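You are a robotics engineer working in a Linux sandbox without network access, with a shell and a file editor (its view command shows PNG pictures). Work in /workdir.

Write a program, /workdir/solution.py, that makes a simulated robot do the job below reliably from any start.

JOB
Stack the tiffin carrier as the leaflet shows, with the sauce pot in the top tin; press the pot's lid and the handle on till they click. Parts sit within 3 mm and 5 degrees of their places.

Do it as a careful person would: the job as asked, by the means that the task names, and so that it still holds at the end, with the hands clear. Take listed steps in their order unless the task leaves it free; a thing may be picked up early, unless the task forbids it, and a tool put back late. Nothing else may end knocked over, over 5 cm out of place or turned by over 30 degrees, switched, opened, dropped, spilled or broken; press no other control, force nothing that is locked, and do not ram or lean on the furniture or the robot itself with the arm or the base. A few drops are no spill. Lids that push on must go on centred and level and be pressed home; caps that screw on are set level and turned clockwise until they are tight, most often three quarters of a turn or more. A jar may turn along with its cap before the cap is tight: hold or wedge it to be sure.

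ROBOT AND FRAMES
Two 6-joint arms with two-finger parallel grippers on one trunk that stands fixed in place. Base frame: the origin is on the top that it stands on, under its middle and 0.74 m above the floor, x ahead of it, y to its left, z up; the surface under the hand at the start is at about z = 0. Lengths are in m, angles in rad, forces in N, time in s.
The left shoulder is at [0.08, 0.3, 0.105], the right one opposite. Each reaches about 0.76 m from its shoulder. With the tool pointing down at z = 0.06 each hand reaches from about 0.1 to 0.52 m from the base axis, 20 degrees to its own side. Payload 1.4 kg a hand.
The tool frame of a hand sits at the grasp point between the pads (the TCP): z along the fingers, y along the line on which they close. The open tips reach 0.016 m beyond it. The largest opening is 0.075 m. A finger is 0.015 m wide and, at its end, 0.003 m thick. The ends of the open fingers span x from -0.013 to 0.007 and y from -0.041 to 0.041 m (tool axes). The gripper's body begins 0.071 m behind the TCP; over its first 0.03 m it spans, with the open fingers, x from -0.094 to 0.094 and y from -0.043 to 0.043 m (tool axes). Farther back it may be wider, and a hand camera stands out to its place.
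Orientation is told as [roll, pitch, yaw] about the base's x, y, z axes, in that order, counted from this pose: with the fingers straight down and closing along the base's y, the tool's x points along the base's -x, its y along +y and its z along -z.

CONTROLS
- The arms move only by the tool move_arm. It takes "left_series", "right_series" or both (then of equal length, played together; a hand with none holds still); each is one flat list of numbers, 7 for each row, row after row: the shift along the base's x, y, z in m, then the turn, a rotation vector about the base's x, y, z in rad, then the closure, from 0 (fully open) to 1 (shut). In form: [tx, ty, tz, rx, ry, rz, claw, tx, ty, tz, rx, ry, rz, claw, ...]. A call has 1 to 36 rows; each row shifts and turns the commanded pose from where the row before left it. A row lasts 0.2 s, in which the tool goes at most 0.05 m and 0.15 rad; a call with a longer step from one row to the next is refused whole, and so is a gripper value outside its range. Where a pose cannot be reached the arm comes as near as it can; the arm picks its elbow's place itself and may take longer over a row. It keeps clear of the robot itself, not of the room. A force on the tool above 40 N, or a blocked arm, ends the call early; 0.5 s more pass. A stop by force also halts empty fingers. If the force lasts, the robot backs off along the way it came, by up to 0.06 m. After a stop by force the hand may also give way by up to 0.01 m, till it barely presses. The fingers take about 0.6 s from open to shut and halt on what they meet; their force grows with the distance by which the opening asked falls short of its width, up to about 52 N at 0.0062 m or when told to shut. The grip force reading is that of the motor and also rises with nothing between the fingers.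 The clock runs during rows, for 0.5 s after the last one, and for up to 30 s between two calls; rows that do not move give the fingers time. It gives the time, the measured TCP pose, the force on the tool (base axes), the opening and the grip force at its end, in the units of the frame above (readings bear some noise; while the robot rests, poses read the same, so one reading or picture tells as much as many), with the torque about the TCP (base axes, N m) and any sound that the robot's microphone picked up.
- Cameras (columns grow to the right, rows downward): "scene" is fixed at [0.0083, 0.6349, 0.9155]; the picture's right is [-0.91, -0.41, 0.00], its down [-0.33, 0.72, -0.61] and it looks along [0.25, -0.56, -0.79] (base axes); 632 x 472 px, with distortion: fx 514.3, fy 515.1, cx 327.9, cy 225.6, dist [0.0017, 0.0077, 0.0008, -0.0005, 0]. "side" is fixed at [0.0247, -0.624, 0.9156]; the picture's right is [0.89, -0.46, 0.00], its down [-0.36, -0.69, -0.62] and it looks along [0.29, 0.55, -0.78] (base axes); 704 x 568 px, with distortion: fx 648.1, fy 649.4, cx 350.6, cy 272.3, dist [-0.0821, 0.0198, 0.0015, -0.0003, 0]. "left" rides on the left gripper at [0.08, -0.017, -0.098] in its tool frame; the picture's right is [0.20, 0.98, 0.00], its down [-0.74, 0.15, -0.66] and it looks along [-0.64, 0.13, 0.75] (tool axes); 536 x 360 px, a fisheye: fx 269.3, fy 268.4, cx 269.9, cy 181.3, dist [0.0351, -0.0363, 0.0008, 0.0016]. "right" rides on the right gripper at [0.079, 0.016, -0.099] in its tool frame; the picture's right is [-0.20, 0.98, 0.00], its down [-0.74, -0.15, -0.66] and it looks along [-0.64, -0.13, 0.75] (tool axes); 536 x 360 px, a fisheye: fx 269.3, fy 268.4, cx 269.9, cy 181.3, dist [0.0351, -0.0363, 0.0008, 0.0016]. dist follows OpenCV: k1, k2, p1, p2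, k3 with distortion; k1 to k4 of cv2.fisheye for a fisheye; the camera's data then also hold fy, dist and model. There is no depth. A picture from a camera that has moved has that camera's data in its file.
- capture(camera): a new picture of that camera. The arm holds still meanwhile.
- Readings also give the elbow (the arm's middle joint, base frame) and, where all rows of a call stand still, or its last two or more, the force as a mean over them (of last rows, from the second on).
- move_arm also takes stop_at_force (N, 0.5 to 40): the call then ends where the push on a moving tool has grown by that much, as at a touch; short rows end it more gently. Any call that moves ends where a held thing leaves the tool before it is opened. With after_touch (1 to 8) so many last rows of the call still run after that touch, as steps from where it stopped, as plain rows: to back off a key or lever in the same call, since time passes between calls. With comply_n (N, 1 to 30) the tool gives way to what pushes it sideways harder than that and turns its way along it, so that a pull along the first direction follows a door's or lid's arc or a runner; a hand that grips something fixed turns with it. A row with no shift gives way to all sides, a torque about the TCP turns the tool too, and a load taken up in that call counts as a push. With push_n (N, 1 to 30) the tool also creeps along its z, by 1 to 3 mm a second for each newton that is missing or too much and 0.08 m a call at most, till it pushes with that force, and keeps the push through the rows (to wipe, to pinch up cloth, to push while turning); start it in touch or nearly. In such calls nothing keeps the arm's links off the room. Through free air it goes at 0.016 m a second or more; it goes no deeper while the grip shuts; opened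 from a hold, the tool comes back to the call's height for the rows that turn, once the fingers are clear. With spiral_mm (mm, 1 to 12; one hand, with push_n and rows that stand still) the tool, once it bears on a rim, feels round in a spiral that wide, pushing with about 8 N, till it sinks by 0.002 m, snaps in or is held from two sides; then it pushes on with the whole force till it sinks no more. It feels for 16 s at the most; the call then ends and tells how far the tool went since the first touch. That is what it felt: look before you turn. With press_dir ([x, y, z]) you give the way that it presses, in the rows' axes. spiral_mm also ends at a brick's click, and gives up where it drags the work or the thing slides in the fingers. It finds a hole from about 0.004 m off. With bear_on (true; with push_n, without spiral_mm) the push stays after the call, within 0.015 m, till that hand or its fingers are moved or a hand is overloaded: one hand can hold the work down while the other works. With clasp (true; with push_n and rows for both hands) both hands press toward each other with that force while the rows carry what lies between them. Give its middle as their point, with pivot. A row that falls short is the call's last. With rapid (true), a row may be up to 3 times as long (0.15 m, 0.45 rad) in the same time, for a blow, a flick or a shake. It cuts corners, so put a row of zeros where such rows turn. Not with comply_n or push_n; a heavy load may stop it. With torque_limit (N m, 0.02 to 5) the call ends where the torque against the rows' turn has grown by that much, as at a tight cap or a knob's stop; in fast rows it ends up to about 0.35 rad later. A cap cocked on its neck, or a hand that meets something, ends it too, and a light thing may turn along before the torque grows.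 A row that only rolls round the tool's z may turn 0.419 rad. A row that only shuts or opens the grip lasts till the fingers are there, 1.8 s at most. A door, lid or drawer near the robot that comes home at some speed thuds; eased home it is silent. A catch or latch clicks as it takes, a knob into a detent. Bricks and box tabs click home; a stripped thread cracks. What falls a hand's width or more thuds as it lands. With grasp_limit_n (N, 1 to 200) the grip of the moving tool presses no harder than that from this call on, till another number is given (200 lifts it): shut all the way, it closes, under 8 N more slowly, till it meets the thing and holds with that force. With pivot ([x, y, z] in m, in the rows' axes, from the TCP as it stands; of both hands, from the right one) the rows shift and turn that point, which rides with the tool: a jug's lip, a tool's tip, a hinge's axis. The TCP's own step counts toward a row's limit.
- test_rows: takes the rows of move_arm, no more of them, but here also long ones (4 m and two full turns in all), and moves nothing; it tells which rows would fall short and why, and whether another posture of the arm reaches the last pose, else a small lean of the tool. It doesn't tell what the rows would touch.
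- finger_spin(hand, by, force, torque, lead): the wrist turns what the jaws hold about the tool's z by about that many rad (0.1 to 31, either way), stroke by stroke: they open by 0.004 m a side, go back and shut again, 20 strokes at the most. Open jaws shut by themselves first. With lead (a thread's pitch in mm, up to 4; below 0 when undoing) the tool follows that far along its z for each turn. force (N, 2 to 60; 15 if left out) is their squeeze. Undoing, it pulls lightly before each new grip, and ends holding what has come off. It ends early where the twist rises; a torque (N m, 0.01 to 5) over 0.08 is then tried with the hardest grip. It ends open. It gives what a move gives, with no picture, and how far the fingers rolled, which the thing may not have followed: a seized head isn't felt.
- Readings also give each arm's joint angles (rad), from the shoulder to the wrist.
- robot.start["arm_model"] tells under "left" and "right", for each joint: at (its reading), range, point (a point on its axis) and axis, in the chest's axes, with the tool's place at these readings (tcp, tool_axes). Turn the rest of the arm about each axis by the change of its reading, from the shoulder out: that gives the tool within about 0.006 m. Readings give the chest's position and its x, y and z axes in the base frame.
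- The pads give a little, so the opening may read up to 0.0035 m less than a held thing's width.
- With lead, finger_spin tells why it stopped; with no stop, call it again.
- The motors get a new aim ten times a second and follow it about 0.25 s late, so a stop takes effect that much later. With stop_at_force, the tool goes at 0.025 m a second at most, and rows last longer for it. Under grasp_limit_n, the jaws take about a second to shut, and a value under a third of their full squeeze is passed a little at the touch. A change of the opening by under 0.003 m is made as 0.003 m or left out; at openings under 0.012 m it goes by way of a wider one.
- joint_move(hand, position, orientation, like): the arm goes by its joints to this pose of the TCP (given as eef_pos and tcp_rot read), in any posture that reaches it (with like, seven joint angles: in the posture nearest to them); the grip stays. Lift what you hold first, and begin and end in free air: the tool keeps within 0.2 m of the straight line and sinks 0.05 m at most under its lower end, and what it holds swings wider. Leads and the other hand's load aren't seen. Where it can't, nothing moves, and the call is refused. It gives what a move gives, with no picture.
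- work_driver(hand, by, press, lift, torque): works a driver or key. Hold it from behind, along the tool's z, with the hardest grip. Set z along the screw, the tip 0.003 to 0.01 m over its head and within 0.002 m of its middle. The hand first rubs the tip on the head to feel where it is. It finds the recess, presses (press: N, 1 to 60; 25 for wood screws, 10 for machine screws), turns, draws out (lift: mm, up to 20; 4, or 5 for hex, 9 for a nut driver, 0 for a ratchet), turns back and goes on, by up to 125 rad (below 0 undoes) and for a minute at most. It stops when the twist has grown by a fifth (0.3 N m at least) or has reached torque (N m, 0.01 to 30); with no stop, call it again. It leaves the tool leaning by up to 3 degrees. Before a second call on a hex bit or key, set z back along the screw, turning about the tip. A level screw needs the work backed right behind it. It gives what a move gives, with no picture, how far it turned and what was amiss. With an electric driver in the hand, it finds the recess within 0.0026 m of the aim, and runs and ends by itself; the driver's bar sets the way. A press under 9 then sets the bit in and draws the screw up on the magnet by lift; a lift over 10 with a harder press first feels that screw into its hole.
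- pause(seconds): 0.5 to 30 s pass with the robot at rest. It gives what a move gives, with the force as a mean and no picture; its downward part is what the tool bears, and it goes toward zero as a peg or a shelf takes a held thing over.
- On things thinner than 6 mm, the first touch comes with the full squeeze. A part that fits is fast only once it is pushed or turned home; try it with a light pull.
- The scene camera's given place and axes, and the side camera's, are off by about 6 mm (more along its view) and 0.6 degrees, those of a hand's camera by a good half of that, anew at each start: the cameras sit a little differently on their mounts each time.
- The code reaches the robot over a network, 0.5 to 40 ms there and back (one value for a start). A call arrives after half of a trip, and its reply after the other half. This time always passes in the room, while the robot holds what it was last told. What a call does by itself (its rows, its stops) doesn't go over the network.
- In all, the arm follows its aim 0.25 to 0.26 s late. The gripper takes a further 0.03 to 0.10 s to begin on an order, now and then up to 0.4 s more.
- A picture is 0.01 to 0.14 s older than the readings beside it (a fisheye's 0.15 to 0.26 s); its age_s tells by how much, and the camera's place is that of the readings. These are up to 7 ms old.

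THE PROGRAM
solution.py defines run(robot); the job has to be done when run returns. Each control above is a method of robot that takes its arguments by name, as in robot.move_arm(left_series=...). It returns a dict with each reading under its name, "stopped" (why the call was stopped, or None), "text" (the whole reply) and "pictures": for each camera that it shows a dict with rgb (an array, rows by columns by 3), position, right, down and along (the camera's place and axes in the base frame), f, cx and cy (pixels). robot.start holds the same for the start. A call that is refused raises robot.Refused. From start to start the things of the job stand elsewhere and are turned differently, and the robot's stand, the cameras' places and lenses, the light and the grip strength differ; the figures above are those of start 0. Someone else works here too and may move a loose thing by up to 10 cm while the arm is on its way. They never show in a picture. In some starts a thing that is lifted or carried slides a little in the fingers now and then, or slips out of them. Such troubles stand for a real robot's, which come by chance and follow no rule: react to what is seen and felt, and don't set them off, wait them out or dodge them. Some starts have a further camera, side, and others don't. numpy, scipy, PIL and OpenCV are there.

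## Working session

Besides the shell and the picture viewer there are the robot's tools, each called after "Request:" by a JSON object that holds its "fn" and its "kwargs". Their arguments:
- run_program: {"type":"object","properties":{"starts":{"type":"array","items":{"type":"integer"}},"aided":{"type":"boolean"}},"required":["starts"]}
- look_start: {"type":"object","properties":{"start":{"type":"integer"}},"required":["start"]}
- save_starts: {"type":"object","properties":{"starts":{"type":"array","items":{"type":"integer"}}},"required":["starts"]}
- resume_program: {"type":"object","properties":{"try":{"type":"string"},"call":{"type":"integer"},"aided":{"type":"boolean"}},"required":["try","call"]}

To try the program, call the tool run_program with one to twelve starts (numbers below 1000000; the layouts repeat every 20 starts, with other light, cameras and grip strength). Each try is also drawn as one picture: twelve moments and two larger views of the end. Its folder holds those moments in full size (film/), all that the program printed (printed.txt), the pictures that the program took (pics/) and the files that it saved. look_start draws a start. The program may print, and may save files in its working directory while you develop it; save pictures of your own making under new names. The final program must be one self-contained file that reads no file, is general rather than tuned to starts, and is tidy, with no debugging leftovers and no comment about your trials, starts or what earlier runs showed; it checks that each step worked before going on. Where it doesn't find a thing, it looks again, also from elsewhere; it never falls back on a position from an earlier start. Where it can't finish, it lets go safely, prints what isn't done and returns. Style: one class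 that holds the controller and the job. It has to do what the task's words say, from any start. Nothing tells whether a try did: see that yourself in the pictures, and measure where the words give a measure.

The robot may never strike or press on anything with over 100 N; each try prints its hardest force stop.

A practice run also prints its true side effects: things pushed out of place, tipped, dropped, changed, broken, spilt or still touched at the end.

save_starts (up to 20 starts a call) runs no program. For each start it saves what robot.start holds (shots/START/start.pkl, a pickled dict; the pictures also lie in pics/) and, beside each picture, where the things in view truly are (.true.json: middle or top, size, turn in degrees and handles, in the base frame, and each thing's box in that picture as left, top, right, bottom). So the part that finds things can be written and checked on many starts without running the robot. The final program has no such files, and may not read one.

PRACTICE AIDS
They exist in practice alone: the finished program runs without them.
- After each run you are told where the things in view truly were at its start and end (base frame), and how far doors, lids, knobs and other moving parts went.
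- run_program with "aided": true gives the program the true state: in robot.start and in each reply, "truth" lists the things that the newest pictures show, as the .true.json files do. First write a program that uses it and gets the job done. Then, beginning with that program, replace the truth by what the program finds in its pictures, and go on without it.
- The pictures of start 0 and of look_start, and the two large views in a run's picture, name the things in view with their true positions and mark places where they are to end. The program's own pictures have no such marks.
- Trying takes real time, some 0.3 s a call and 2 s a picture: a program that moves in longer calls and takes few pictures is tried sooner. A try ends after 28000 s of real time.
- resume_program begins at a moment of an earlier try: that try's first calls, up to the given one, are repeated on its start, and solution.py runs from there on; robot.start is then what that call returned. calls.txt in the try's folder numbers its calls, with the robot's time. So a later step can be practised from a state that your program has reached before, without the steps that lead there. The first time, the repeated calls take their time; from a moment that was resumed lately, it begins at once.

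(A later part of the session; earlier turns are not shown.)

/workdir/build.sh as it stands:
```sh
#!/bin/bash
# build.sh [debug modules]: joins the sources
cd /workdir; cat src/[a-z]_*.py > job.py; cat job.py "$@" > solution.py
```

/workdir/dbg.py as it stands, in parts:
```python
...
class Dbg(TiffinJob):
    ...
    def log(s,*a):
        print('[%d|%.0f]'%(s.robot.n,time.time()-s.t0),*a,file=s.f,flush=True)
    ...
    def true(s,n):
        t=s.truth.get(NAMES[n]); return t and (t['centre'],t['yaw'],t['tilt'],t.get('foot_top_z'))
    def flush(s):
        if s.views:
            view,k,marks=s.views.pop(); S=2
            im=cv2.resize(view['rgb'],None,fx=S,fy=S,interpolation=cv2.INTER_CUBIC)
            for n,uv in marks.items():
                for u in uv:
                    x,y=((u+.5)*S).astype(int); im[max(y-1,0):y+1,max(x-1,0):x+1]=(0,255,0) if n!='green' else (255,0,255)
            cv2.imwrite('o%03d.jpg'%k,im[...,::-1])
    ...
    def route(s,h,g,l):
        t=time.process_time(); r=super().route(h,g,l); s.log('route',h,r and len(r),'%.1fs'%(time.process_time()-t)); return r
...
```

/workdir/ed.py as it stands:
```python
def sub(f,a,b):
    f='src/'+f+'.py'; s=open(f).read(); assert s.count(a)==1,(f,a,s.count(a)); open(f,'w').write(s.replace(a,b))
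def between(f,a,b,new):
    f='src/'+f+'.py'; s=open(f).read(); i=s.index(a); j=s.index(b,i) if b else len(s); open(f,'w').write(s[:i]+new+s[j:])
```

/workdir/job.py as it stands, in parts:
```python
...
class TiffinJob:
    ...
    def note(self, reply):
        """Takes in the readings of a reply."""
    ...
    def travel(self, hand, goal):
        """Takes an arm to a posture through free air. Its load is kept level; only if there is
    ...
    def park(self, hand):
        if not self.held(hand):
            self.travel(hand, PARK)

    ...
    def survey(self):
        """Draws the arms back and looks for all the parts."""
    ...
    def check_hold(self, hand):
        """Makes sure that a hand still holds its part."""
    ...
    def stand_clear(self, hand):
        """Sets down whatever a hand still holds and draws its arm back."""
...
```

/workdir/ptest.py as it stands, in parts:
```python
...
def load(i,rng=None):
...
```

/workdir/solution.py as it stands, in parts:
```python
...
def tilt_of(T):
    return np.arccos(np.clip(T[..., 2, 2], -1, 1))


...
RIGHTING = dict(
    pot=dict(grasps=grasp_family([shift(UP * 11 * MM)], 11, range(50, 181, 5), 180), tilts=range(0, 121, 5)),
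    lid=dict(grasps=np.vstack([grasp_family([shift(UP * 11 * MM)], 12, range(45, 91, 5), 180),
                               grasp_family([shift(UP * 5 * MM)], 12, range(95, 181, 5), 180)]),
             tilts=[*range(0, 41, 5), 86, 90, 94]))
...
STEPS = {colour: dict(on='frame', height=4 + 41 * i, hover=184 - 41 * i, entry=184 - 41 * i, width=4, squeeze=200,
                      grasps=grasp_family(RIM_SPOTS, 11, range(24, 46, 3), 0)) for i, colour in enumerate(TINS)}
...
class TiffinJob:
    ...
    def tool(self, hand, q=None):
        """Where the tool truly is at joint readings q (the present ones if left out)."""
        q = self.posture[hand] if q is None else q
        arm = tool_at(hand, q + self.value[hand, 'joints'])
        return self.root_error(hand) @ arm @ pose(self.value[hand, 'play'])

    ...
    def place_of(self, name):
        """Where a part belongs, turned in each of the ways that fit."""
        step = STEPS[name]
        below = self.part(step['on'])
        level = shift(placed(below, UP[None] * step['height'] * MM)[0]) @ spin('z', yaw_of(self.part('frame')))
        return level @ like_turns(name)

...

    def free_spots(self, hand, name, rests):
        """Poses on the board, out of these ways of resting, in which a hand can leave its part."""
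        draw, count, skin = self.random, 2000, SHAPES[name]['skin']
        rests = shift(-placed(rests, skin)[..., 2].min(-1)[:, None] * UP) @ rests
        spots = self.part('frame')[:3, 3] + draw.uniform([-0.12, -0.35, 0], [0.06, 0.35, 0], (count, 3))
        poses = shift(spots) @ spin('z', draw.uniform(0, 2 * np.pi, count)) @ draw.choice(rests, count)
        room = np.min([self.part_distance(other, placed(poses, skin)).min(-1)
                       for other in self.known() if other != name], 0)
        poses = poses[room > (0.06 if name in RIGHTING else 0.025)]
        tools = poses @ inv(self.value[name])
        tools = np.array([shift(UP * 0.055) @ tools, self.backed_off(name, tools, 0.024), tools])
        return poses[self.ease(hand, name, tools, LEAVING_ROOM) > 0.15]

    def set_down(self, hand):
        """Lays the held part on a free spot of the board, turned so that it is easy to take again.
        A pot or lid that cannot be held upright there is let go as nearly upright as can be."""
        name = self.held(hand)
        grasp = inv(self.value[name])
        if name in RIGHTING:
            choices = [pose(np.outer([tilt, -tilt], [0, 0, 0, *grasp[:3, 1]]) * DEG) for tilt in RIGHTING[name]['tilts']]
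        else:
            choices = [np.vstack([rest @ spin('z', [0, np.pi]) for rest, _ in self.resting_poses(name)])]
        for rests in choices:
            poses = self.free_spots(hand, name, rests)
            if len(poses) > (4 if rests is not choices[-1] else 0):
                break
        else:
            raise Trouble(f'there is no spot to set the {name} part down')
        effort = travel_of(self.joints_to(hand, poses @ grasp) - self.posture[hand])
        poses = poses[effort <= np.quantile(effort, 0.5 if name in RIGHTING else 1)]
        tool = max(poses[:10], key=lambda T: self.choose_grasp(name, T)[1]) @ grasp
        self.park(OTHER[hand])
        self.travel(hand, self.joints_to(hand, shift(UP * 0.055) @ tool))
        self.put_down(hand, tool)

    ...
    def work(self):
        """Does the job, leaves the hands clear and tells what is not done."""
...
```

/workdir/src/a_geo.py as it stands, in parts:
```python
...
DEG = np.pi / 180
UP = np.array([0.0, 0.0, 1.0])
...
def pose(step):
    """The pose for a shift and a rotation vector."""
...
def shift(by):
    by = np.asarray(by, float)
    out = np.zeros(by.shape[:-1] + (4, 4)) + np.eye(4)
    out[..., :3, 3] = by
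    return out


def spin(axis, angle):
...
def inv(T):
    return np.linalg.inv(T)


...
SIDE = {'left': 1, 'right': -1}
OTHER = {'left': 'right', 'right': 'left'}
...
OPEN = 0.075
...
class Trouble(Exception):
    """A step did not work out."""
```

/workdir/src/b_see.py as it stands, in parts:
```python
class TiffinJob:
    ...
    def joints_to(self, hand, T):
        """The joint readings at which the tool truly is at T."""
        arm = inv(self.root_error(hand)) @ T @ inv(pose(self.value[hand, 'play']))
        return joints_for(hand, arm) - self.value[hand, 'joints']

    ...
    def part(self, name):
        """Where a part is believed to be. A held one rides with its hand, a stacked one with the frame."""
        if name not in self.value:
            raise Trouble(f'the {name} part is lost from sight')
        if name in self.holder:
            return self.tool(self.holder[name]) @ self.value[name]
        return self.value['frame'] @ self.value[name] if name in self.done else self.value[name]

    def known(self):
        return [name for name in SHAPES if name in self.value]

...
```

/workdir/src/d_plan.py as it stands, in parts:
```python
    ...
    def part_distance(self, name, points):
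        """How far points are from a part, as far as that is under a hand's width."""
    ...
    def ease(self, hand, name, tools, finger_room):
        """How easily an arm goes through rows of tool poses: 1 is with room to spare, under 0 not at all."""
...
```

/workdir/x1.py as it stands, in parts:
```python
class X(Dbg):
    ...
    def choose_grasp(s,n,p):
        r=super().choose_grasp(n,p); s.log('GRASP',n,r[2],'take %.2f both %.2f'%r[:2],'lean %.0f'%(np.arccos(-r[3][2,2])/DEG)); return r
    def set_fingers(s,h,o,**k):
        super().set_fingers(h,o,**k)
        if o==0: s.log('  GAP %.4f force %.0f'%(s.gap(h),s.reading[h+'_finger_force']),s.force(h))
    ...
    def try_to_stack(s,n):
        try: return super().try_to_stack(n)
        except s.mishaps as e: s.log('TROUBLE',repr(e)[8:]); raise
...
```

```bash
cd /workdir && cat > x6.py <<'E'
class Done(Exception): pass
class Y(X):
    testing='green'
    def next_part(s): return s.testing
    def put(s,hand,name): raise Done
    def state(s,name):
        s.note(s.robot.capture(camera='scene')); t=s.true(name); return t and (t[0],t[2])
    def tip(s,hand,name):
        draw,count=s.random,6000; grasp=inv(s.value[name])
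        turn=pose(np.outer(draw.choice([-1,1],count)*draw.uniform(100,130,count),[0,0,0,*grasp[:3,1]])*DEG)
        spots=s.part('frame')[:3,3]+draw.uniform([-.12,-.35,.05],[.02,.35,.10],(count,3))
        poses=shift(spots)@spin('z',draw.uniform(0,2*np.pi,count))@turn
        low=spots*[1,1,0]+.02*UP
        room=np.min([s.part_distance(o,low) for o in s.known() if o!=name],0)
        poses=poses[room>.07]; tools=poses@grasp
        poses=poses[s.ease(hand,name,tools[None],27)>.7]
        if not len(poses): raise Trouble('no tipping spot')
        s.park(OTHER[hand]); s.travel(hand,s.joints_to(hand,poses[0]@grasp))
        s.set_fingers(hand,OPEN); s.note(s.robot.pause(seconds=2))
        with contextlib.suppress(Trouble): s.check_hold(hand)
def run(robot):
    J=Y(robot); J.survey()
    for name,times in (('lid',4),('pot',2)):
        J.testing=name
        for k in range(times+1):
            ok=False; story=[]
            for J.setbacks in range(int(k>0),10):
                try: J.try_to_stack(name); story.append('set%s'%(J.state(name) or [0,'?'])[1])
                except Done: ok=True; break
                except J.mishaps as e: story.append(str(e)[4:])
            print(name,k,'OK' if ok else 'FAIL',J.robot.n,story,'tilt',(J.state(name) or [0,'?'])[1]); J.log('RESULT',name,k,ok)
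            if not ok: break
            try:
                if k<times: J.tip(J.holder[name],name); print('  dropped',J.state(name)); J.log('DROPPED',J.true(name))
            except Trouble as e: print('  tip:',e)
        for h in SIDE: J.stand_clear(h)
    J.flush()
E
./build.sh dbg.py x1.py x6.py && python -c "import solution"
```

```text
(no output)
```

Request:
{"fn": "run_program", "kwargs": {"starts": [514,503,508,516], "aided": true}}

```text
start 514: the program crashed; ended at 143 s after 79 calls; force stops 0; side effects: tiffin pot lid is still touched; picture: runs/030_start514/film.png
truly, at the start (base frame, m): green tiffin tin middle [0.505, -0.409, 0.031], turned 57.0 degrees; yellow tiffin tin middle [0.249, 0.218, 0.031], turned 44.0 degrees; blue tiffin tin middle [0.235, -0.11, 0.031], turned 49.0 degrees; pink tiffin tin middle [0.486, 0.332, 0.031], turned 126.0 degrees; white sauce pot middle [0.334, 0.389, 0.022], turned -172.0 degrees; cream tiffin cover middle [0.47, 0.165, 0.022], turned -90.0 degrees; red pot lid middle [0.351, -0.423, 0.015], turned -16.0 degrees; tiffin handle middle [0.413, -0.182, 0.019], turned -56.0 degrees; tiffin frame middle [0.405, 0.0, 0.113], turned -90.0 degrees; grey drying board middle [0.385, 0.0, 0.004], turned -90.0 degrees; label feeder middle [0.321, -0.65, 0.038], turned -90.0 degrees; delivery label middle [0.295, -0.65, 0.075], turned -90.0 degrees; tiffin carrier leaflet middle [0.637, 0.0, 0.133], turned -90.0 degrees
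truly, at the end (base frame, m): green tiffin tin middle [0.505, -0.409, 0.031], turned 58.0 degrees; yellow tiffin tin middle [0.249, 0.218, 0.031], turned 44.0 degrees; blue tiffin tin middle [0.235, -0.11, 0.031], turned 49.0 degrees; pink tiffin tin middle [0.486, 0.332, 0.031], turned 126.0 degrees; white sauce pot middle [0.334, 0.389, 0.022], turned -172.0 degrees; cream tiffin cover middle [0.47, 0.165, 0.022], turned -90.0 degrees; red pot lid middle [0.351, -0.422, 0.068], turned -16.0 degrees; tiffin handle middle [0.413, -0.182, 0.019], turned -56.0 degrees; label feeder middle [0.321, -0.65, 0.038], turned -90.0 degrees; delivery label middle [0.295, -0.65, 0.075], turned -90.0 degrees; prawn dumpling pack middle [0.125, -0.665, 0.02], turned -87.0 degrees; tiffin frame middle [0.405, 0.0, 0.113], turned -90.0 degrees; grey drying board middle [0.385, 0.0, 0.004], turned -90.0 degrees; chicken dumpling pack middle [0.025, -0.665, 0.02], turned -87.0 degrees; brown carton left top flap middle [0.212, -0.84, 0.008], turned to 0.0 degrees (shut 90.0, open 0.0)
truly, parts that move: brown carton left top flap turns from 90 (shut) to 0 (open) degrees: 0 at the start, 0 to 0 on the way, 0 at the end
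Traceback (most recent call last):
  File "solution.py", line 2041, in run
    print(name,k,'OK' if ok else 'FAIL',J.robot.n,story,'tilt',(J.state(name) or [0,'?'])[1]); J.log('RESULT',name,k,ok)
                                                                ~~~~~~~^^^^^^
  File "solution.py", line 2017, in state
    s.note(s.robot.capture(camera='scene')); t=s.true(name); return t and (t[0],t[2])
    ~~~~~~^^^^^^^^^^^^^^^^^^^^^^^^^^^^^^^^^
  File "solution.py", line 1349, in note
    q = self.read_joints(hand)
  File "solution.py", line 540, in read_joints
    rough = np.delete(self.reading[hand + '_joint angles'], 2) - [0, 0, 0, 0, np.pi / 2, 0]
                      ~~~~~~~~~~~~^^^^^^^^^^^^^^^^^^^^^^^^
KeyError: 'left_joint angles'

start 503: the program crashed; ended at 169 s after 88 calls; force stops 0; side effects: tiffin pot lid is still touched; picture: runs/030_start503/film.png
truly, at the start (base frame, m): green tiffin tin middle [0.505, -0.291, 0.031], turned -145.0 degrees; yellow tiffin tin middle [0.213, 0.218, 0.029], turned 76.0 degrees; blue tiffin tin middle [0.235, 0.016, 0.031], turned 176.0 degrees; pink tiffin tin middle [0.449, 0.455, 0.031], turned 29.0 degrees; white sauce pot middle [0.312, 0.352, 0.022], turned 28.0 degrees; cream tiffin cover middle [0.47, 0.265, 0.022], turned -90.0 degrees; red pot lid middle [0.338, -0.248, 0.016], turned -47.0 degrees; tiffin handle middle [0.432, -0.053, 0.019], turned -126.0 degrees; tiffin frame middle [0.405, 0.1, 0.113], turned -90.0 degrees; grey drying board middle [0.385, 0.1, 0.004], turned -90.0 degrees; label feeder middle [0.321, -0.55, 0.038], turned -90.0 degrees; delivery label middle [0.295, -0.55, 0.075], turned -90.0 degrees; tiffin carrier leaflet middle [0.637, 0.1, 0.133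], turned -90.0 degrees; prawn dumpling pack middle [0.125, -0.565, 0.02], turned -87.0 degrees
truly, at the end (base frame, m): green tiffin tin middle [0.505, -0.291, 0.031], turned -145.0 degrees; yellow tiffin tin middle [0.213, 0.218, 0.029], turned 76.0 degrees; blue tiffin tin middle [0.235, 0.016, 0.031], turned 176.0 degrees; pink tiffin tin middle [0.449, 0.455, 0.031], turned 29.0 degrees; white sauce pot middle [0.312, 0.352, 0.022], turned 28.0 degrees; cream tiffin cover middle [0.47, 0.265, 0.022], turned -90.0 degrees; red pot lid middle [0.337, -0.25, 0.074], turned -47.0 degrees; tiffin handle middle [0.432, -0.053, 0.019], turned -126.0 degrees; delivery label middle [0.295, -0.55, 0.075], turned -90.0 degrees; label feeder middle [0.321, -0.55, 0.038], turned -90.0 degrees; prawn dumpling pack middle [0.125, -0.565, 0.02], turned -87.0 degrees; tiffin frame middle [0.405, 0.1, 0.113], turned -90.0 degrees; grey drying board middle [0.385, 0.1, 0.004], turned -90.0 degrees; chicken dumpling pack middle [0.025, -0.565, 0.02], turned -87.0 degrees
Traceback (most recent call last):
  File "solution.py", line 2041, in run
    print(name,k,'OK' if ok else 'FAIL',J.robot.n,story,'tilt',(J.state(name) or [0,'?'])[1]); J.log('RESULT',name,k,ok)
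                                                                ~~~~~~~^^^^^^
  File "solution.py", line 2017, in state
    s.note(s.robot.capture(camera='scene')); t=s.true(name); return t and (t[0],t[2])
    ~~~~~~^^^^^^^^^^^^^^^^^^^^^^^^^^^^^^^^^
  File "solution.py", line 1349, in note
    q = self.read_joints(hand)
  File "solution.py", line 540, in read_joints
    rough = np.delete(self.reading[hand + '_joint angles'], 2) - [0, 0, 0, 0, np.pi / 2, 0]
                      ~~~~~~~~~~~~^^^^^^^^^^^^^^^^^^^^^^^^
KeyError: 'left_joint angles'

start 508: the program crashed; ended at 153 s after 86 calls; force stops 0; side effects: tiffin pot lid is still touched; picture: runs/030_start508/film.png
truly, at the start (base frame, m): green tiffin tin middle [0.452, -0.335, 0.031], turned 88.0 degrees; yellow tiffin tin middle [0.205, 0.19, 0.031], turned 97.0 degrees; blue tiffin tin middle [0.219, -0.094, 0.031], turned 81.0 degrees; pink tiffin tin middle [0.439, 0.459, 0.031], turned -119.0 degrees; white sauce pot middle [0.263, 0.428, 0.022], turned -141.0 degrees; cream tiffin cover middle [0.42, 0.215, 0.022], turned -90.0 degrees; red pot lid middle [0.281, -0.341, 0.016], turned -54.0 degrees; tiffin handle middle [0.395, -0.161, 0.019], turned -80.0 degrees; tiffin frame middle [0.355, 0.05, 0.113], turned -90.0 degrees; grey drying board middle [0.335, 0.05, 0.004], turned -90.0 degrees; tiffin carrier leaflet middle [0.587, 0.05, 0.133], turned -90.0 degrees; label feeder middle [0.271, -0.6, 0.038], turned -90.0 degrees; delivery label middle [0.245, -0.6, 0.075], turned -90.0 degrees
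truly, at the end (base frame, m): green tiffin tin middle [0.452, -0.335, 0.031], turned 88.0 degrees; yellow tiffin tin middle [0.205, 0.19, 0.031], turned 97.0 degrees; blue tiffin tin middle [0.219, -0.094, 0.031], turned 81.0 degrees; pink tiffin tin middle [0.439, 0.459, 0.031], turned -119.0 degrees; white sauce pot middle [0.263, 0.428, 0.022], turned -141.0 degrees; cream tiffin cover middle [0.42, 0.215, 0.022], turned -90.0 degrees; red pot lid middle [0.28, -0.341, 0.068], turned -54.0 degrees; tiffin handle middle [0.395, -0.161, 0.019], turned -80.0 degrees; delivery label middle [0.245, -0.6, 0.075], turned -90.0 degrees; label feeder middle [0.271, -0.6, 0.038], turned -90.0 degrees; tiffin frame middle [0.355, 0.05, 0.113], turned -90.0 degrees; prawn dumpling pack middle [0.075, -0.615, 0.02], turned -87.0 degrees; grey drying board middle [0.335, 0.05, 0.004], turned -90.0 degrees; chicken dumpling pack middle [-0.025, -0.615, 0.02], turned -87.0 degrees
Traceback (most recent call last):
  File "solution.py", line 2041, in run
    print(name,k,'OK' if ok else 'FAIL',J.robot.n,story,'tilt',(J.state(name) or [0,'?'])[1]); J.log('RESULT',name,k,ok)
                                                                ~~~~~~~^^^^^^
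  File "solution.py", line 2017, in state
    s.note(s.robot.capture(camera='scene')); t=s.true(name); return t and (t[0],t[2])
    ~~~~~~^^^^^^^^^^^^^^^^^^^^^^^^^^^^^^^^^
  File "solution.py", line 1349, in note
    q = self.read_joints(hand)
  File "solution.py", line 540, in read_joints
    rough = np.delete(self.reading[hand + '_joint angles'], 2) - [0, 0, 0, 0, np.pi / 2, 0]
                      ~~~~~~~~~~~~^^^^^^^^^^^^^^^^^^^^^^^^
KeyError: 'left_joint angles'

start 516: the program crashed; ended at 156 s after 81 calls; force stops 0; side effects: tiffin pot lid is still touched; picture: runs/030_start516/film.png
truly, at the start (base frame, m): green tiffin tin middle [0.531, -0.345, 0.031], turned -146.0 degrees; yellow tiffin tin middle [0.222, 0.219, 0.03], turned -39.0 degrees; blue tiffin tin middle [0.222, -0.036, 0.03], turned 159.0 degrees; pink tiffin tin middle [0.538, 0.327, 0.031], turned -36.0 degrees; white sauce pot middle [0.359, 0.358, 0.022], turned 29.0 degrees; cream tiffin cover middle [0.47, 0.165, 0.022], turned -90.0 degrees; red pot lid middle [0.378, -0.276, 0.016], turned -164.0 degrees; tiffin handle middle [0.5, -0.085, 0.019], turned 93.0 degrees; tiffin frame middle [0.405, 0.0, 0.113], turned -90.0 degrees; grey drying board middle [0.385, 0.0, 0.004], turned -90.0 degrees; label feeder middle [0.321, -0.65, 0.038], turned -90.0 degrees; delivery label middle [0.295, -0.65, 0.075], turned -90.0 degrees; tiffin carrier leaflet middle [0.637, 0.0, 0.133], turned -90.0 degrees
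truly, at the end (base frame, m): green tiffin tin middle [0.531, -0.345, 0.031], turned -146.0 degrees; yellow tiffin tin middle [0.222, 0.219, 0.03], turned -39.0 degrees; blue tiffin tin middle [0.222, -0.036, 0.03], turned 159.0 degrees; pink tiffin tin middle [0.538, 0.327, 0.031], turned -36.0 degrees; white sauce pot middle [0.359, 0.358, 0.022], turned 29.0 degrees; cream tiffin cover middle [0.47, 0.165, 0.022], turned -90.0 degrees; red pot lid middle [0.377, -0.276, 0.067], turned -164.0 degrees; tiffin handle middle [0.5, -0.085, 0.019], turned 93.0 degrees; tiffin frame middle [0.405, 0.0, 0.113], turned -90.0 degrees; grey drying board middle [0.385, 0.0, 0.004], turned -90.0 degrees; tiffin carrier leaflet middle [0.637, 0.0, 0.133], turned -90.0 degrees; label feeder middle [0.321, -0.65, 0.038], turned -90.0 degrees; delivery label middle [0.295, -0.65, 0.075], turned -90.0 degrees
Traceback (most recent call last):
  File "solution.py", line 2041, in run
    print(name,k,'OK' if ok else 'FAIL',J.robot.n,story,'tilt',(J.state(name) or [0,'?'])[1]); J.log('RESULT',name,k,ok)
                                                                ~~~~~~~^^^^^^
  File "solution.py", line 2017, in state
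    s.note(s.robot.capture(camera='scene')); t=s.true(name); return t and (t[0],t[2])
    ~~~~~~^^^^^^^^^^^^^^^^^^^^^^^^^^^^^^^^^
  File "solution.py", line 1349, in note
    q = self.read_joints(hand)
  File "solution.py", line 540, in read_joints
    rough = np.delete(self.reading[hand + '_joint angles'], 2) - [0, 0, 0, 0, np.pi / 2, 0]
                      ~~~~~~~~~~~~^^^^^^^^^^^^^^^^^^^^^^^^
KeyError: 'left_joint angles'
```

```bash
cd /workdir && sed -i "s/s.note(s.robot.capture(camera='scene')); /s.robot.capture(camera='scene'); /" x6.py && ./build.sh dbg.py x1.py x6.py && python -c "import solution"
```

```text
(no output)
```

Request:
{"fn": "run_program", "kwargs": {"starts": [514,503], "aided": true}}

```text
start 514: the program ran to its end; ended at 253 s after 167 calls; force stops 0; side effects: tiffin pot is still touched; picture: runs/031_start514/film.png
truly, at the start (base frame, m): green tiffin tin middle [0.505, -0.409, 0.031], turned 57.0 degrees; yellow tiffin tin middle [0.249, 0.218, 0.031], turned 44.0 degrees; blue tiffin tin middle [0.235, -0.11, 0.031], turned 49.0 degrees; pink tiffin tin middle [0.486, 0.332, 0.031], turned 126.0 degrees; white sauce pot middle [0.334, 0.389, 0.022], turned -172.0 degrees; cream tiffin cover middle [0.47, 0.165, 0.022], turned -90.0 degrees; red pot lid middle [0.351, -0.423, 0.015], turned -16.0 degrees; tiffin handle middle [0.413, -0.182, 0.019], turned -56.0 degrees; tiffin frame middle [0.405, 0.0, 0.113], turned -90.0 degrees; grey drying board middle [0.385, 0.0, 0.004], turned -90.0 degrees; label feeder middle [0.321, -0.65, 0.038], turned -90.0 degrees; delivery label middle [0.295, -0.65, 0.075], turned -90.0 degrees; tiffin carrier leaflet middle [0.637, 0.0, 0.133], turned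 -90.0 degrees
truly, at the end (base frame, m): green tiffin tin middle [0.505, -0.409, 0.031], turned 58.0 degrees; yellow tiffin tin middle [0.249, 0.218, 0.031], turned 43.0 degrees; blue tiffin tin middle [0.235, -0.11, 0.031], turned 49.0 degrees; pink tiffin tin middle [0.486, 0.332, 0.031], turned 126.0 degrees; white sauce pot middle [0.334, 0.389, 0.076], turned -172.0 degrees; cream tiffin cover middle [0.47, 0.165, 0.022], turned -90.0 degrees; red pot lid middle [0.329, -0.272, 0.016], turned -5.0 degrees; tiffin handle middle [0.413, -0.182, 0.019], turned -56.0 degrees; delivery label middle [0.295, -0.65, 0.075], turned -90.0 degrees; tiffin frame middle [0.405, 0.0, 0.113], turned -90.0 degrees; grey drying board middle [0.385, 0.0, 0.004], turned -90.0 degrees; label feeder middle [0.321, -0.65, 0.038], turned -90.0 degrees; prawn dumpling pack middle [0.125, -0.665, 0.02], turned -87.0 degrees
truly, parts that move: brown carton left top flap turns from 90 (shut) to 0 (open) degrees: 0 at the start, 0 to 0 on the way, 0 at the end
lid 0 OK 79 [] tilt 19
  tip: no tipping spot
lid 1 OK 81 [] tilt 19
  tip: no tipping spot
lid 2 OK 83 [] tilt 19
  tip: no tipping spot
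lid 3 OK 85 [] tilt 19
  tip: no tipping spot
lid 4 OK 87 [] tilt 19
pot 0 OK 146 [] tilt 1
  tip: no tipping spot
pot 1 OK 156 [] tilt 1
  tip: no tipping spot
pot 2 OK 166 [] tilt 0
The left arm could not be drawn back.

start 503: the program ran to its end; ended at 305 s after 186 calls; force stops 0; side effects: none; picture: runs/031_start503/film.png
truly, at the start (base frame, m): green tiffin tin middle [0.505, -0.291, 0.031], turned -145.0 degrees; yellow tiffin tin middle [0.213, 0.218, 0.029], turned 76.0 degrees; blue tiffin tin middle [0.235, 0.016, 0.031], turned 176.0 degrees; pink tiffin tin middle [0.449, 0.455, 0.031], turned 29.0 degrees; white sauce pot middle [0.312, 0.352, 0.022], turned 28.0 degrees; cream tiffin cover middle [0.47, 0.265, 0.022], turned -90.0 degrees; red pot lid middle [0.338, -0.248, 0.016], turned -47.0 degrees; tiffin handle middle [0.432, -0.053, 0.019], turned -126.0 degrees; tiffin frame middle [0.405, 0.1, 0.113], turned -90.0 degrees; grey drying board middle [0.385, 0.1, 0.004], turned -90.0 degrees; label feeder middle [0.321, -0.55, 0.038], turned -90.0 degrees; delivery label middle [0.295, -0.55, 0.075], turned -90.0 degrees; tiffin carrier leaflet middle [0.637, 0.1, 0.133], turned -90.0 degrees; prawn dumpling pack middle [0.125, -0.565, 0.02], turned -87.0 degrees
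truly, at the end (base frame, m): green tiffin tin middle [0.505, -0.291, 0.031], turned -145.0 degrees; yellow tiffin tin middle [0.213, 0.218, 0.028], turned 76.0 degrees; blue tiffin tin middle [0.235, 0.016, 0.031], turned 177.0 degrees; pink tiffin tin middle [0.449, 0.455, 0.031], turned 29.0 degrees; white sauce pot middle [0.333, 0.344, 0.022], turned -14.0 degrees; cream tiffin cover middle [0.47, 0.265, 0.022], turned -90.0 degrees; red pot lid middle [0.336, -0.238, 0.016], turned -67.0 degrees; tiffin handle middle [0.432, -0.053, 0.019], turned -126.0 degrees; delivery label middle [0.295, -0.55, 0.075], turned -90.0 degrees; label feeder middle [0.321, -0.55, 0.038], turned -90.0 degrees; tiffin frame middle [0.405, 0.1, 0.113], turned -90.0 degrees; grey drying board middle [0.385, 0.1, 0.004], turned -90.0 degrees; prawn dumpling pack middle [0.125, -0.565, 0.02], turned -87.0 degrees; chicken dumpling pack middle [0.025, -0.565, 0.02], turned -87.0 degrees
lid 0 OK 87 [] tilt 0
  tip: no tipping spot
lid 1 OK 89 [] tilt 0
  tip: no tipping spot
lid 2 OK 91 [] tilt 0
  tip: no tipping spot
lid 3 OK 93 [] tilt 0
  tip: no tipping spot
lid 4 OK 95 [] tilt 0
pot 0 OK 156 [] tilt 0
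  tip: no tipping spot
pot 1 OK 158 [] tilt 0
  tip: no tipping spot
pot 2 OK 160 [] tilt 0
```

```bash
cd /workdir && cat > edit2.py <<'E'
from ed import *
sub('g_job','''    def free_spots(self, hand, name, rests):
        """Poses on the board, out of these ways of resting, in which a hand can leave its part."""''','''    def free_spots(self, hand, name, rests, least_room):
        """Poses on the board, out of these ways of resting, in which a hand can leave its part."""''')
sub('g_job',"poses = poses[room > (0.06 if name in RIGHTING else 0.025)]\n        tools = poses @ inv","poses = poses[room > least_room]\n        tools = poses @ inv")
sub('g_job','''        for rests in choices:
            poses = self.free_spots(hand, name, rests)
            if len(poses) > (4 if rests is not choices[-1] else 0):
                break
''','''        searches = [(0.06, 5), (0.025, 1)] if name in RIGHTING else [(0.025, 5), (0.025, 1), (0.015, 1)]
        for (least_room, enough), rests in itertools.product(searches, choices):
            poses = self.free_spots(hand, name, rests, least_room)
            if len(poses) >= enough:
                break
''')
E
python edit2.py && cat > x6.py <<'E'
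class Done(Exception): pass
class Y(X):
    drops={'pot':2,'lid':4}
    def put(s,hand,name):
        if s.drops.get(name): s.drops[name]-=1; raise Done
        return super().put(hand,name)
    def state(s,name):
        s.robot.capture(camera='scene'); t=s.true(name); return t and (t[0],t[2])
    def tip(s,hand,name):
        draw,count=s.random,20000; grasp=inv(s.value[name])
        turn=pose(np.outer(draw.choice([-1,1],count)*draw.uniform(80,125,count),[0,0,0,*grasp[:3,1]])*DEG)
        spots=s.part('frame')[:3,3]+draw.uniform([-.12,-.35,.05],[.02,.35,.13],(count,3))
        poses=shift(spots)@spin('z',draw.uniform(0,2*np.pi,count))@turn
        low=spots*[1,1,0]+.02*UP
        room=np.min([s.part_distance(o,low) for o in s.known() if o!=name],0)
        poses=poses[room>.06]; tools=poses@grasp
        poses=poses[s.ease(hand,name,tools[None],27)>.5]
        if not len(poses): raise Trouble('no tipping spot')
        T=poses[np.argsort(-tilt_of(poses))[draw.integers(max(1,len(poses)//3))]]
        s.park(OTHER[hand]); q=s.joints_to(hand,T@grasp)
        legs=s.route(hand,q,True) or s.route(hand,q,False)
        if not legs: raise Trouble('no way to tip')
        s.follow(hand,legs,.016)
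        s.set_fingers(hand,OPEN); s.note(s.robot.pause(seconds=2))
        with contextlib.suppress(Trouble): s.check_hold(hand)
    def stack(s,name):
        s.setbacks=0; story=[]
        while s.setbacks<10:
            try:
                s.try_to_stack(name)
                if name in s.done:
                    if story: print(name,*story,'DONE',s.robot.n)
                    return
                story.append('set%s'%(s.state(name) or [0,'?'])[1])
            except Done:
                print(name,*story,'in hand',s.robot.n); story=[]; s.setbacks=0
                try: s.tip(s.holder[name],name); story.append('dropped%s'%(s.state(name),)); s.log('DROPPED',s.true(name))
                except Trouble as e: story.append('tip: %s'%e)
            except s.mishaps as e: story.append('[%s]'%str(e)[4:])
            s.setbacks+=1
        print(name,*story); raise Trouble('gave up')
def run(robot):
    J=Y(robot)
    try: J.work()
    finally: J.flush()
E
./build.sh dbg.py x1.py x6.py && python -c "import solution" && cat > tt.py <<'E'
from ptest import *
import solution
for name in ('pot','lid'):
  for i in (3,14):
    J=load(i); J.setbacks=1
    for n in STEPS:
        if n==name: break
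        J.value[n]=J.place_of(n)[0]
    e,b,h,g=J.choose_grasp(name,J.part(name)); tool=J.part(name)@g
    J.posture[h]=J.joints_to(h,shift(UP*.055)@tool); J.value[name]=inv(g); J.holder[name]=h
    J.park=lambda *a:None
    def follow(h,legs,p): T=J.tool(h,legs[-1][-1])@J.value[name]; print(name,i,T[:3,3].round(2),tilt_of(T)/DEG); raise KeyError
    J.follow=follow
    try: solution.Y.tip(J,h,name)
    except KeyError: pass
    except solution.Trouble as e: print(name,i,e)
E
python tt.py
```

```text
pot 3 [0.31 0.23 0.1 ] 92.30926281476337
pot 14 [0.34 0.17 0.1 ] 97.05414211700682
lid 3 [0.35 0.3  0.11] 102.90349140564642
lid 14 [ 0.31 -0.31  0.09] 103.9569405193675
```

Request:
{"fn": "run_program", "kwargs": {"starts": [514,503,508,516], "aided": true}}

```text
start 514: the program ran to its end; ended at 1356 s after 804 calls; force stops 0; side effects: none; picture: runs/032_start514/film.png
truly, at the start (base frame, m): green tiffin tin middle [0.505, -0.409, 0.031], turned 57.0 degrees; yellow tiffin tin middle [0.249, 0.218, 0.031], turned 44.0 degrees; blue tiffin tin middle [0.235, -0.11, 0.031], turned 49.0 degrees; pink tiffin tin middle [0.486, 0.332, 0.031], turned 126.0 degrees; white sauce pot middle [0.334, 0.389, 0.022], turned -172.0 degrees; cream tiffin cover middle [0.47, 0.165, 0.022], turned -90.0 degrees; red pot lid middle [0.351, -0.423, 0.015], turned -16.0 degrees; tiffin handle middle [0.413, -0.182, 0.019], turned -56.0 degrees; tiffin frame middle [0.405, 0.0, 0.113], turned -90.0 degrees; grey drying board middle [0.385, 0.0, 0.004], turned -90.0 degrees; label feeder middle [0.321, -0.65, 0.038], turned -90.0 degrees; delivery label middle [0.295, -0.65, 0.075], turned -90.0 degrees; tiffin carrier leaflet middle [0.637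, 0.0, 0.133], turned -90.0 degrees
truly, at the end (base frame, m): green tiffin tin middle [0.406, 0.0, 0.035], turned 90.0 degrees; yellow tiffin tin middle [0.405, -0.001, 0.076], turned 90.0 degrees; blue tiffin tin middle [0.405, 0.0, 0.117], turned 90.0 degrees; pink tiffin tin middle [0.405, 0.0, 0.158], turned 90.0 degrees; white sauce pot middle [0.132, -0.336, 0.022], turned -5.0 degrees; cream tiffin cover middle [0.47, 0.165, 0.022], turned -90.0 degrees; red pot lid middle [0.351, -0.423, 0.015], turned -16.0 degrees; tiffin handle middle [0.413, -0.182, 0.019], turned -56.0 degrees; delivery label middle [0.295, -0.65, 0.075], turned -90.0 degrees; tiffin frame middle [0.405, 0.0, 0.113], turned -90.0 degrees; grey drying board middle [0.385, 0.0, 0.004], turned -90.0 degrees; label feeder middle [0.321, -0.65, 0.038], turned -90.0 degrees; prawn dumpling pack middle [0.125, -0.665, 0.02], turned -87.0 degrees
truly, parts that move: brown carton left top flap turns from 90 (shut) to 0 (open) degrees: 0 at the start, 0 to 0 on the way, 0 at the end; brown carton left wall turns from 90 (shut) to 0 (open) degrees: 2 at the start, 2 to 2 on the way, 2 at the end; brown carton left bottom flap turns from 90 (shut) to 0 (open) degrees: 0 at the start, 0 to 0 on the way, 0 at the end
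pot in hand 483
pot dropped([0.379, 0.283, 0.03], 100) set0 in hand 618
pot dropped([0.132, -0.336, 0.022], 100) [pot part is not to be found] [and gets at the pot part] [right arm does not get where it should] [and gets at the pot part] [and gets at the pot part] [left arm does not get where it should] [and gets at the pot part] [and gets at the pot part] [and gets at the pot part]
Stopped, because gave up.
Not in place: pot, lid, cover, handle.

start 503: the program ran to its end; ended at 2248 s after 1322 calls; force stops 0; side effects: none; picture: runs/032_start503/film.png
truly, at the start (base frame, m): green tiffin tin middle [0.505, -0.291, 0.031], turned -145.0 degrees; yellow tiffin tin middle [0.213, 0.218, 0.029], turned 76.0 degrees; blue tiffin tin middle [0.235, 0.016, 0.031], turned 176.0 degrees; pink tiffin tin middle [0.449, 0.455, 0.031], turned 29.0 degrees; white sauce pot middle [0.312, 0.352, 0.022], turned 28.0 degrees; cream tiffin cover middle [0.47, 0.265, 0.022], turned -90.0 degrees; red pot lid middle [0.338, -0.248, 0.016], turned -47.0 degrees; tiffin handle middle [0.432, -0.053, 0.019], turned -126.0 degrees; tiffin frame middle [0.405, 0.1, 0.113], turned -90.0 degrees; grey drying board middle [0.385, 0.1, 0.004], turned -90.0 degrees; label feeder middle [0.321, -0.55, 0.038], turned -90.0 degrees; delivery label middle [0.295, -0.55, 0.075], turned -90.0 degrees; tiffin carrier leaflet middle [0.637, 0.1, 0.133], turned -90.0 degrees; prawn dumpling pack middle [0.125, -0.565, 0.02], turned -87.0 degrees
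truly, at the end (base frame, m): green tiffin tin middle [0.406, 0.101, 0.035], turned -89.0 degrees; yellow tiffin tin middle [0.406, 0.1, 0.076], turned 92.0 degrees; blue tiffin tin middle [0.405, 0.1, 0.117], turned -89.0 degrees; pink tiffin tin middle [0.406, 0.1, 0.158], turned -88.0 degrees; white sauce pot middle [0.406, 0.099, 0.156], turned -144.0 degrees; cream tiffin cover middle [0.47, 0.265, 0.022], turned -90.0 degrees; red pot lid middle [0.273, -0.16, 0.016], turned 62.0 degrees; tiffin handle middle [0.432, -0.053, 0.019], turned -126.0 degrees; delivery label middle [0.295, -0.55, 0.075], turned -90.0 degrees; label feeder middle [0.321, -0.55, 0.038], turned -90.0 degrees; tiffin frame middle [0.405, 0.1, 0.113], turned -89.0 degrees; grey drying board middle [0.385, 0.1, 0.004], turned -90.0 degrees; prawn dumpling pack middle [0.125, -0.565, 0.02], turned -87.0 degrees; chicken dumpling pack middle [0.025, -0.565, 0.02], turned -87.0 degrees
green [green part slipped out of the fingers] DONE 177
yellow set0 DONE 316
pot in hand 538
pot dropped([0.318, 0.454, 0.03], 100) set0 in hand 647
pot dropped([0.292, 0.334, 0.03], 86) set0 DONE 828
lid [lid part is not where it was] in hand 882
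lid dropped([0.37, -0.164, 0.016], 0) in hand 921
lid dropped([0.37, 0.426, 0.032], 90) set180 set180 [lid part slipped out of the fingers] set180 [lid part lies the other way up] [lid part slipped out of the fingers] set180 set180 [lid part lies the other way up]
Stopped, because gave up.
Not in place: lid, cover, handle.

start 508: the program ran to its end; ended at 1423 s after 846 calls; force stops 0; side effects: none; picture: runs/032_start508/film.png
truly, at the start (base frame, m): green tiffin tin middle [0.452, -0.335, 0.031], turned 88.0 degrees; yellow tiffin tin middle [0.205, 0.19, 0.031], turned 97.0 degrees; blue tiffin tin middle [0.219, -0.094, 0.031], turned 81.0 degrees; pink tiffin tin middle [0.439, 0.459, 0.031], turned -119.0 degrees; white sauce pot middle [0.263, 0.428, 0.022], turned -141.0 degrees; cream tiffin cover middle [0.42, 0.215, 0.022], turned -90.0 degrees; red pot lid middle [0.281, -0.341, 0.016], turned -54.0 degrees; tiffin handle middle [0.395, -0.161, 0.019], turned -80.0 degrees; tiffin frame middle [0.355, 0.05, 0.113], turned -90.0 degrees; grey drying board middle [0.335, 0.05, 0.004], turned -90.0 degrees; tiffin carrier leaflet middle [0.587, 0.05, 0.133], turned -90.0 degrees; label feeder middle [0.271, -0.6, 0.038], turned -90.0 degrees; delivery label middle [0.245, -0.6, 0.075], turned -90.0 degrees
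truly, at the end (base frame, m): green tiffin tin middle [0.356, 0.05, 0.035], turned 90.0 degrees; yellow tiffin tin middle [0.355, 0.051, 0.076], turned 90.0 degrees; blue tiffin tin middle [0.356, 0.05, 0.117], turned 90.0 degrees; pink tiffin tin middle [0.356, 0.049, 0.158], turned 90.0 degrees; white sauce pot middle [0.215, -0.259, 0.022], turned -151.0 degrees; cream tiffin cover middle [0.42, 0.215, 0.022], turned -90.0 degrees; red pot lid middle [0.281, -0.341, 0.016], turned -54.0 degrees; tiffin handle middle [0.395, -0.161, 0.019], turned -80.0 degrees; delivery label middle [0.245, -0.6, 0.075], turned -90.0 degrees; tiffin frame middle [0.355, 0.05, 0.113], turned -90.0 degrees; label feeder middle [0.271, -0.6, 0.038], turned -90.0 degrees; grey drying board middle [0.335, 0.05, 0.004], turned -90.0 degrees; prawn dumpling pack middle [0.075, -0.615, 0.02], turned -87.0 degrees; chicken dumpling pack middle [-0.025, -0.615, 0.02], turned -87.0 degrees
pot in hand 474
pot dropped([0.373, 0.366, 0.03], 86) [pot part is not where it was] [pot part is not where it was] [pot part is not where it was] [pot part is not where it was] [pot part is not where it was] set180 set100 set0 [pot part is not where it was]
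Stopped, because gave up.
Not in place: pot, lid, cover, handle.

start 516: the program ran to its end; ended at 3259 s after 1928 calls; force stops 0; side effects: none; picture: runs/032_start516/film.png
truly, at the start (base frame, m): green tiffin tin middle [0.531, -0.345, 0.031], turned -146.0 degrees; yellow tiffin tin middle [0.222, 0.219, 0.03], turned -39.0 degrees; blue tiffin tin middle [0.222, -0.036, 0.03], turned 159.0 degrees; pink tiffin tin middle [0.538, 0.327, 0.031], turned -36.0 degrees; white sauce pot middle [0.359, 0.358, 0.022], turned 29.0 degrees; cream tiffin cover middle [0.47, 0.165, 0.022], turned -90.0 degrees; red pot lid middle [0.378, -0.276, 0.016], turned -164.0 degrees; tiffin handle middle [0.5, -0.085, 0.019], turned 93.0 degrees; tiffin frame middle [0.405, 0.0, 0.113], turned -90.0 degrees; grey drying board middle [0.385, 0.0, 0.004], turned -90.0 degrees; label feeder middle [0.321, -0.65, 0.038], turned -90.0 degrees; delivery label middle [0.295, -0.65, 0.075], turned -90.0 degrees; tiffin carrier leaflet middle [0.637, 0.0, 0.133], turned -90.0 degrees
truly, at the end (base frame, m): green tiffin tin middle [0.407, 0.004, 0.035], turned -95.0 degrees; yellow tiffin tin middle [0.407, 0.005, 0.076], turned -94.0 degrees; blue tiffin tin middle [0.406, 0.004, 0.117], turned 86.0 degrees; pink tiffin tin middle [0.406, 0.005, 0.158], turned -95.0 degrees; white sauce pot middle [0.407, 0.004, 0.155], turned 71.0 degrees; cream tiffin cover middle [0.407, 0.004, 0.19], turned -114.0 degrees; red pot lid middle [0.407, 0.004, 0.166], turned -28.0 degrees; tiffin handle middle [0.406, 0.004, 0.234], turned 85.0 degrees; delivery label middle [0.295, -0.65, 0.075], turned -90.0 degrees; tiffin frame middle [0.406, 0.004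, 0.113], turned -95.0 degrees; grey drying board middle [0.385, 0.0, 0.004], turned -90.0 degrees; label feeder middle [0.321, -0.65, 0.038], turned -90.0 degrees; prawn dumpling pack middle [0.125, -0.665, 0.02], turned -87.0 degrees
pink [stack is not where it was] DONE 488
pot in hand 522
pot dropped([0.355, 0.161, 0.022], 0) in hand 556
pot dropped([0.31, -0.179, 0.03], 86) [pot part is not to be found] set0 DONE 816
lid in hand 850
lid dropped([0.356, -0.221, 0.016], 180) [lid part lies the other way up] set180 [lid part is not seen in the hand] [e is no spot to set the lid part down] in hand 1028
lid dropped([0.296, -0.08, 0.016], 180) [lid part is not seen in the hand] set90 set0 in hand 1231
lid dropped([0.338, 0.139, 0.032], 90) set0 in hand 1316
lid dropped([0.36, -0.193, 0.032], 90) set180 [lid part slipped out of the fingers] set90 set0 DONE 1651
handle set95 DONE 1922
The tiffin carrier is stacked and closed.
```

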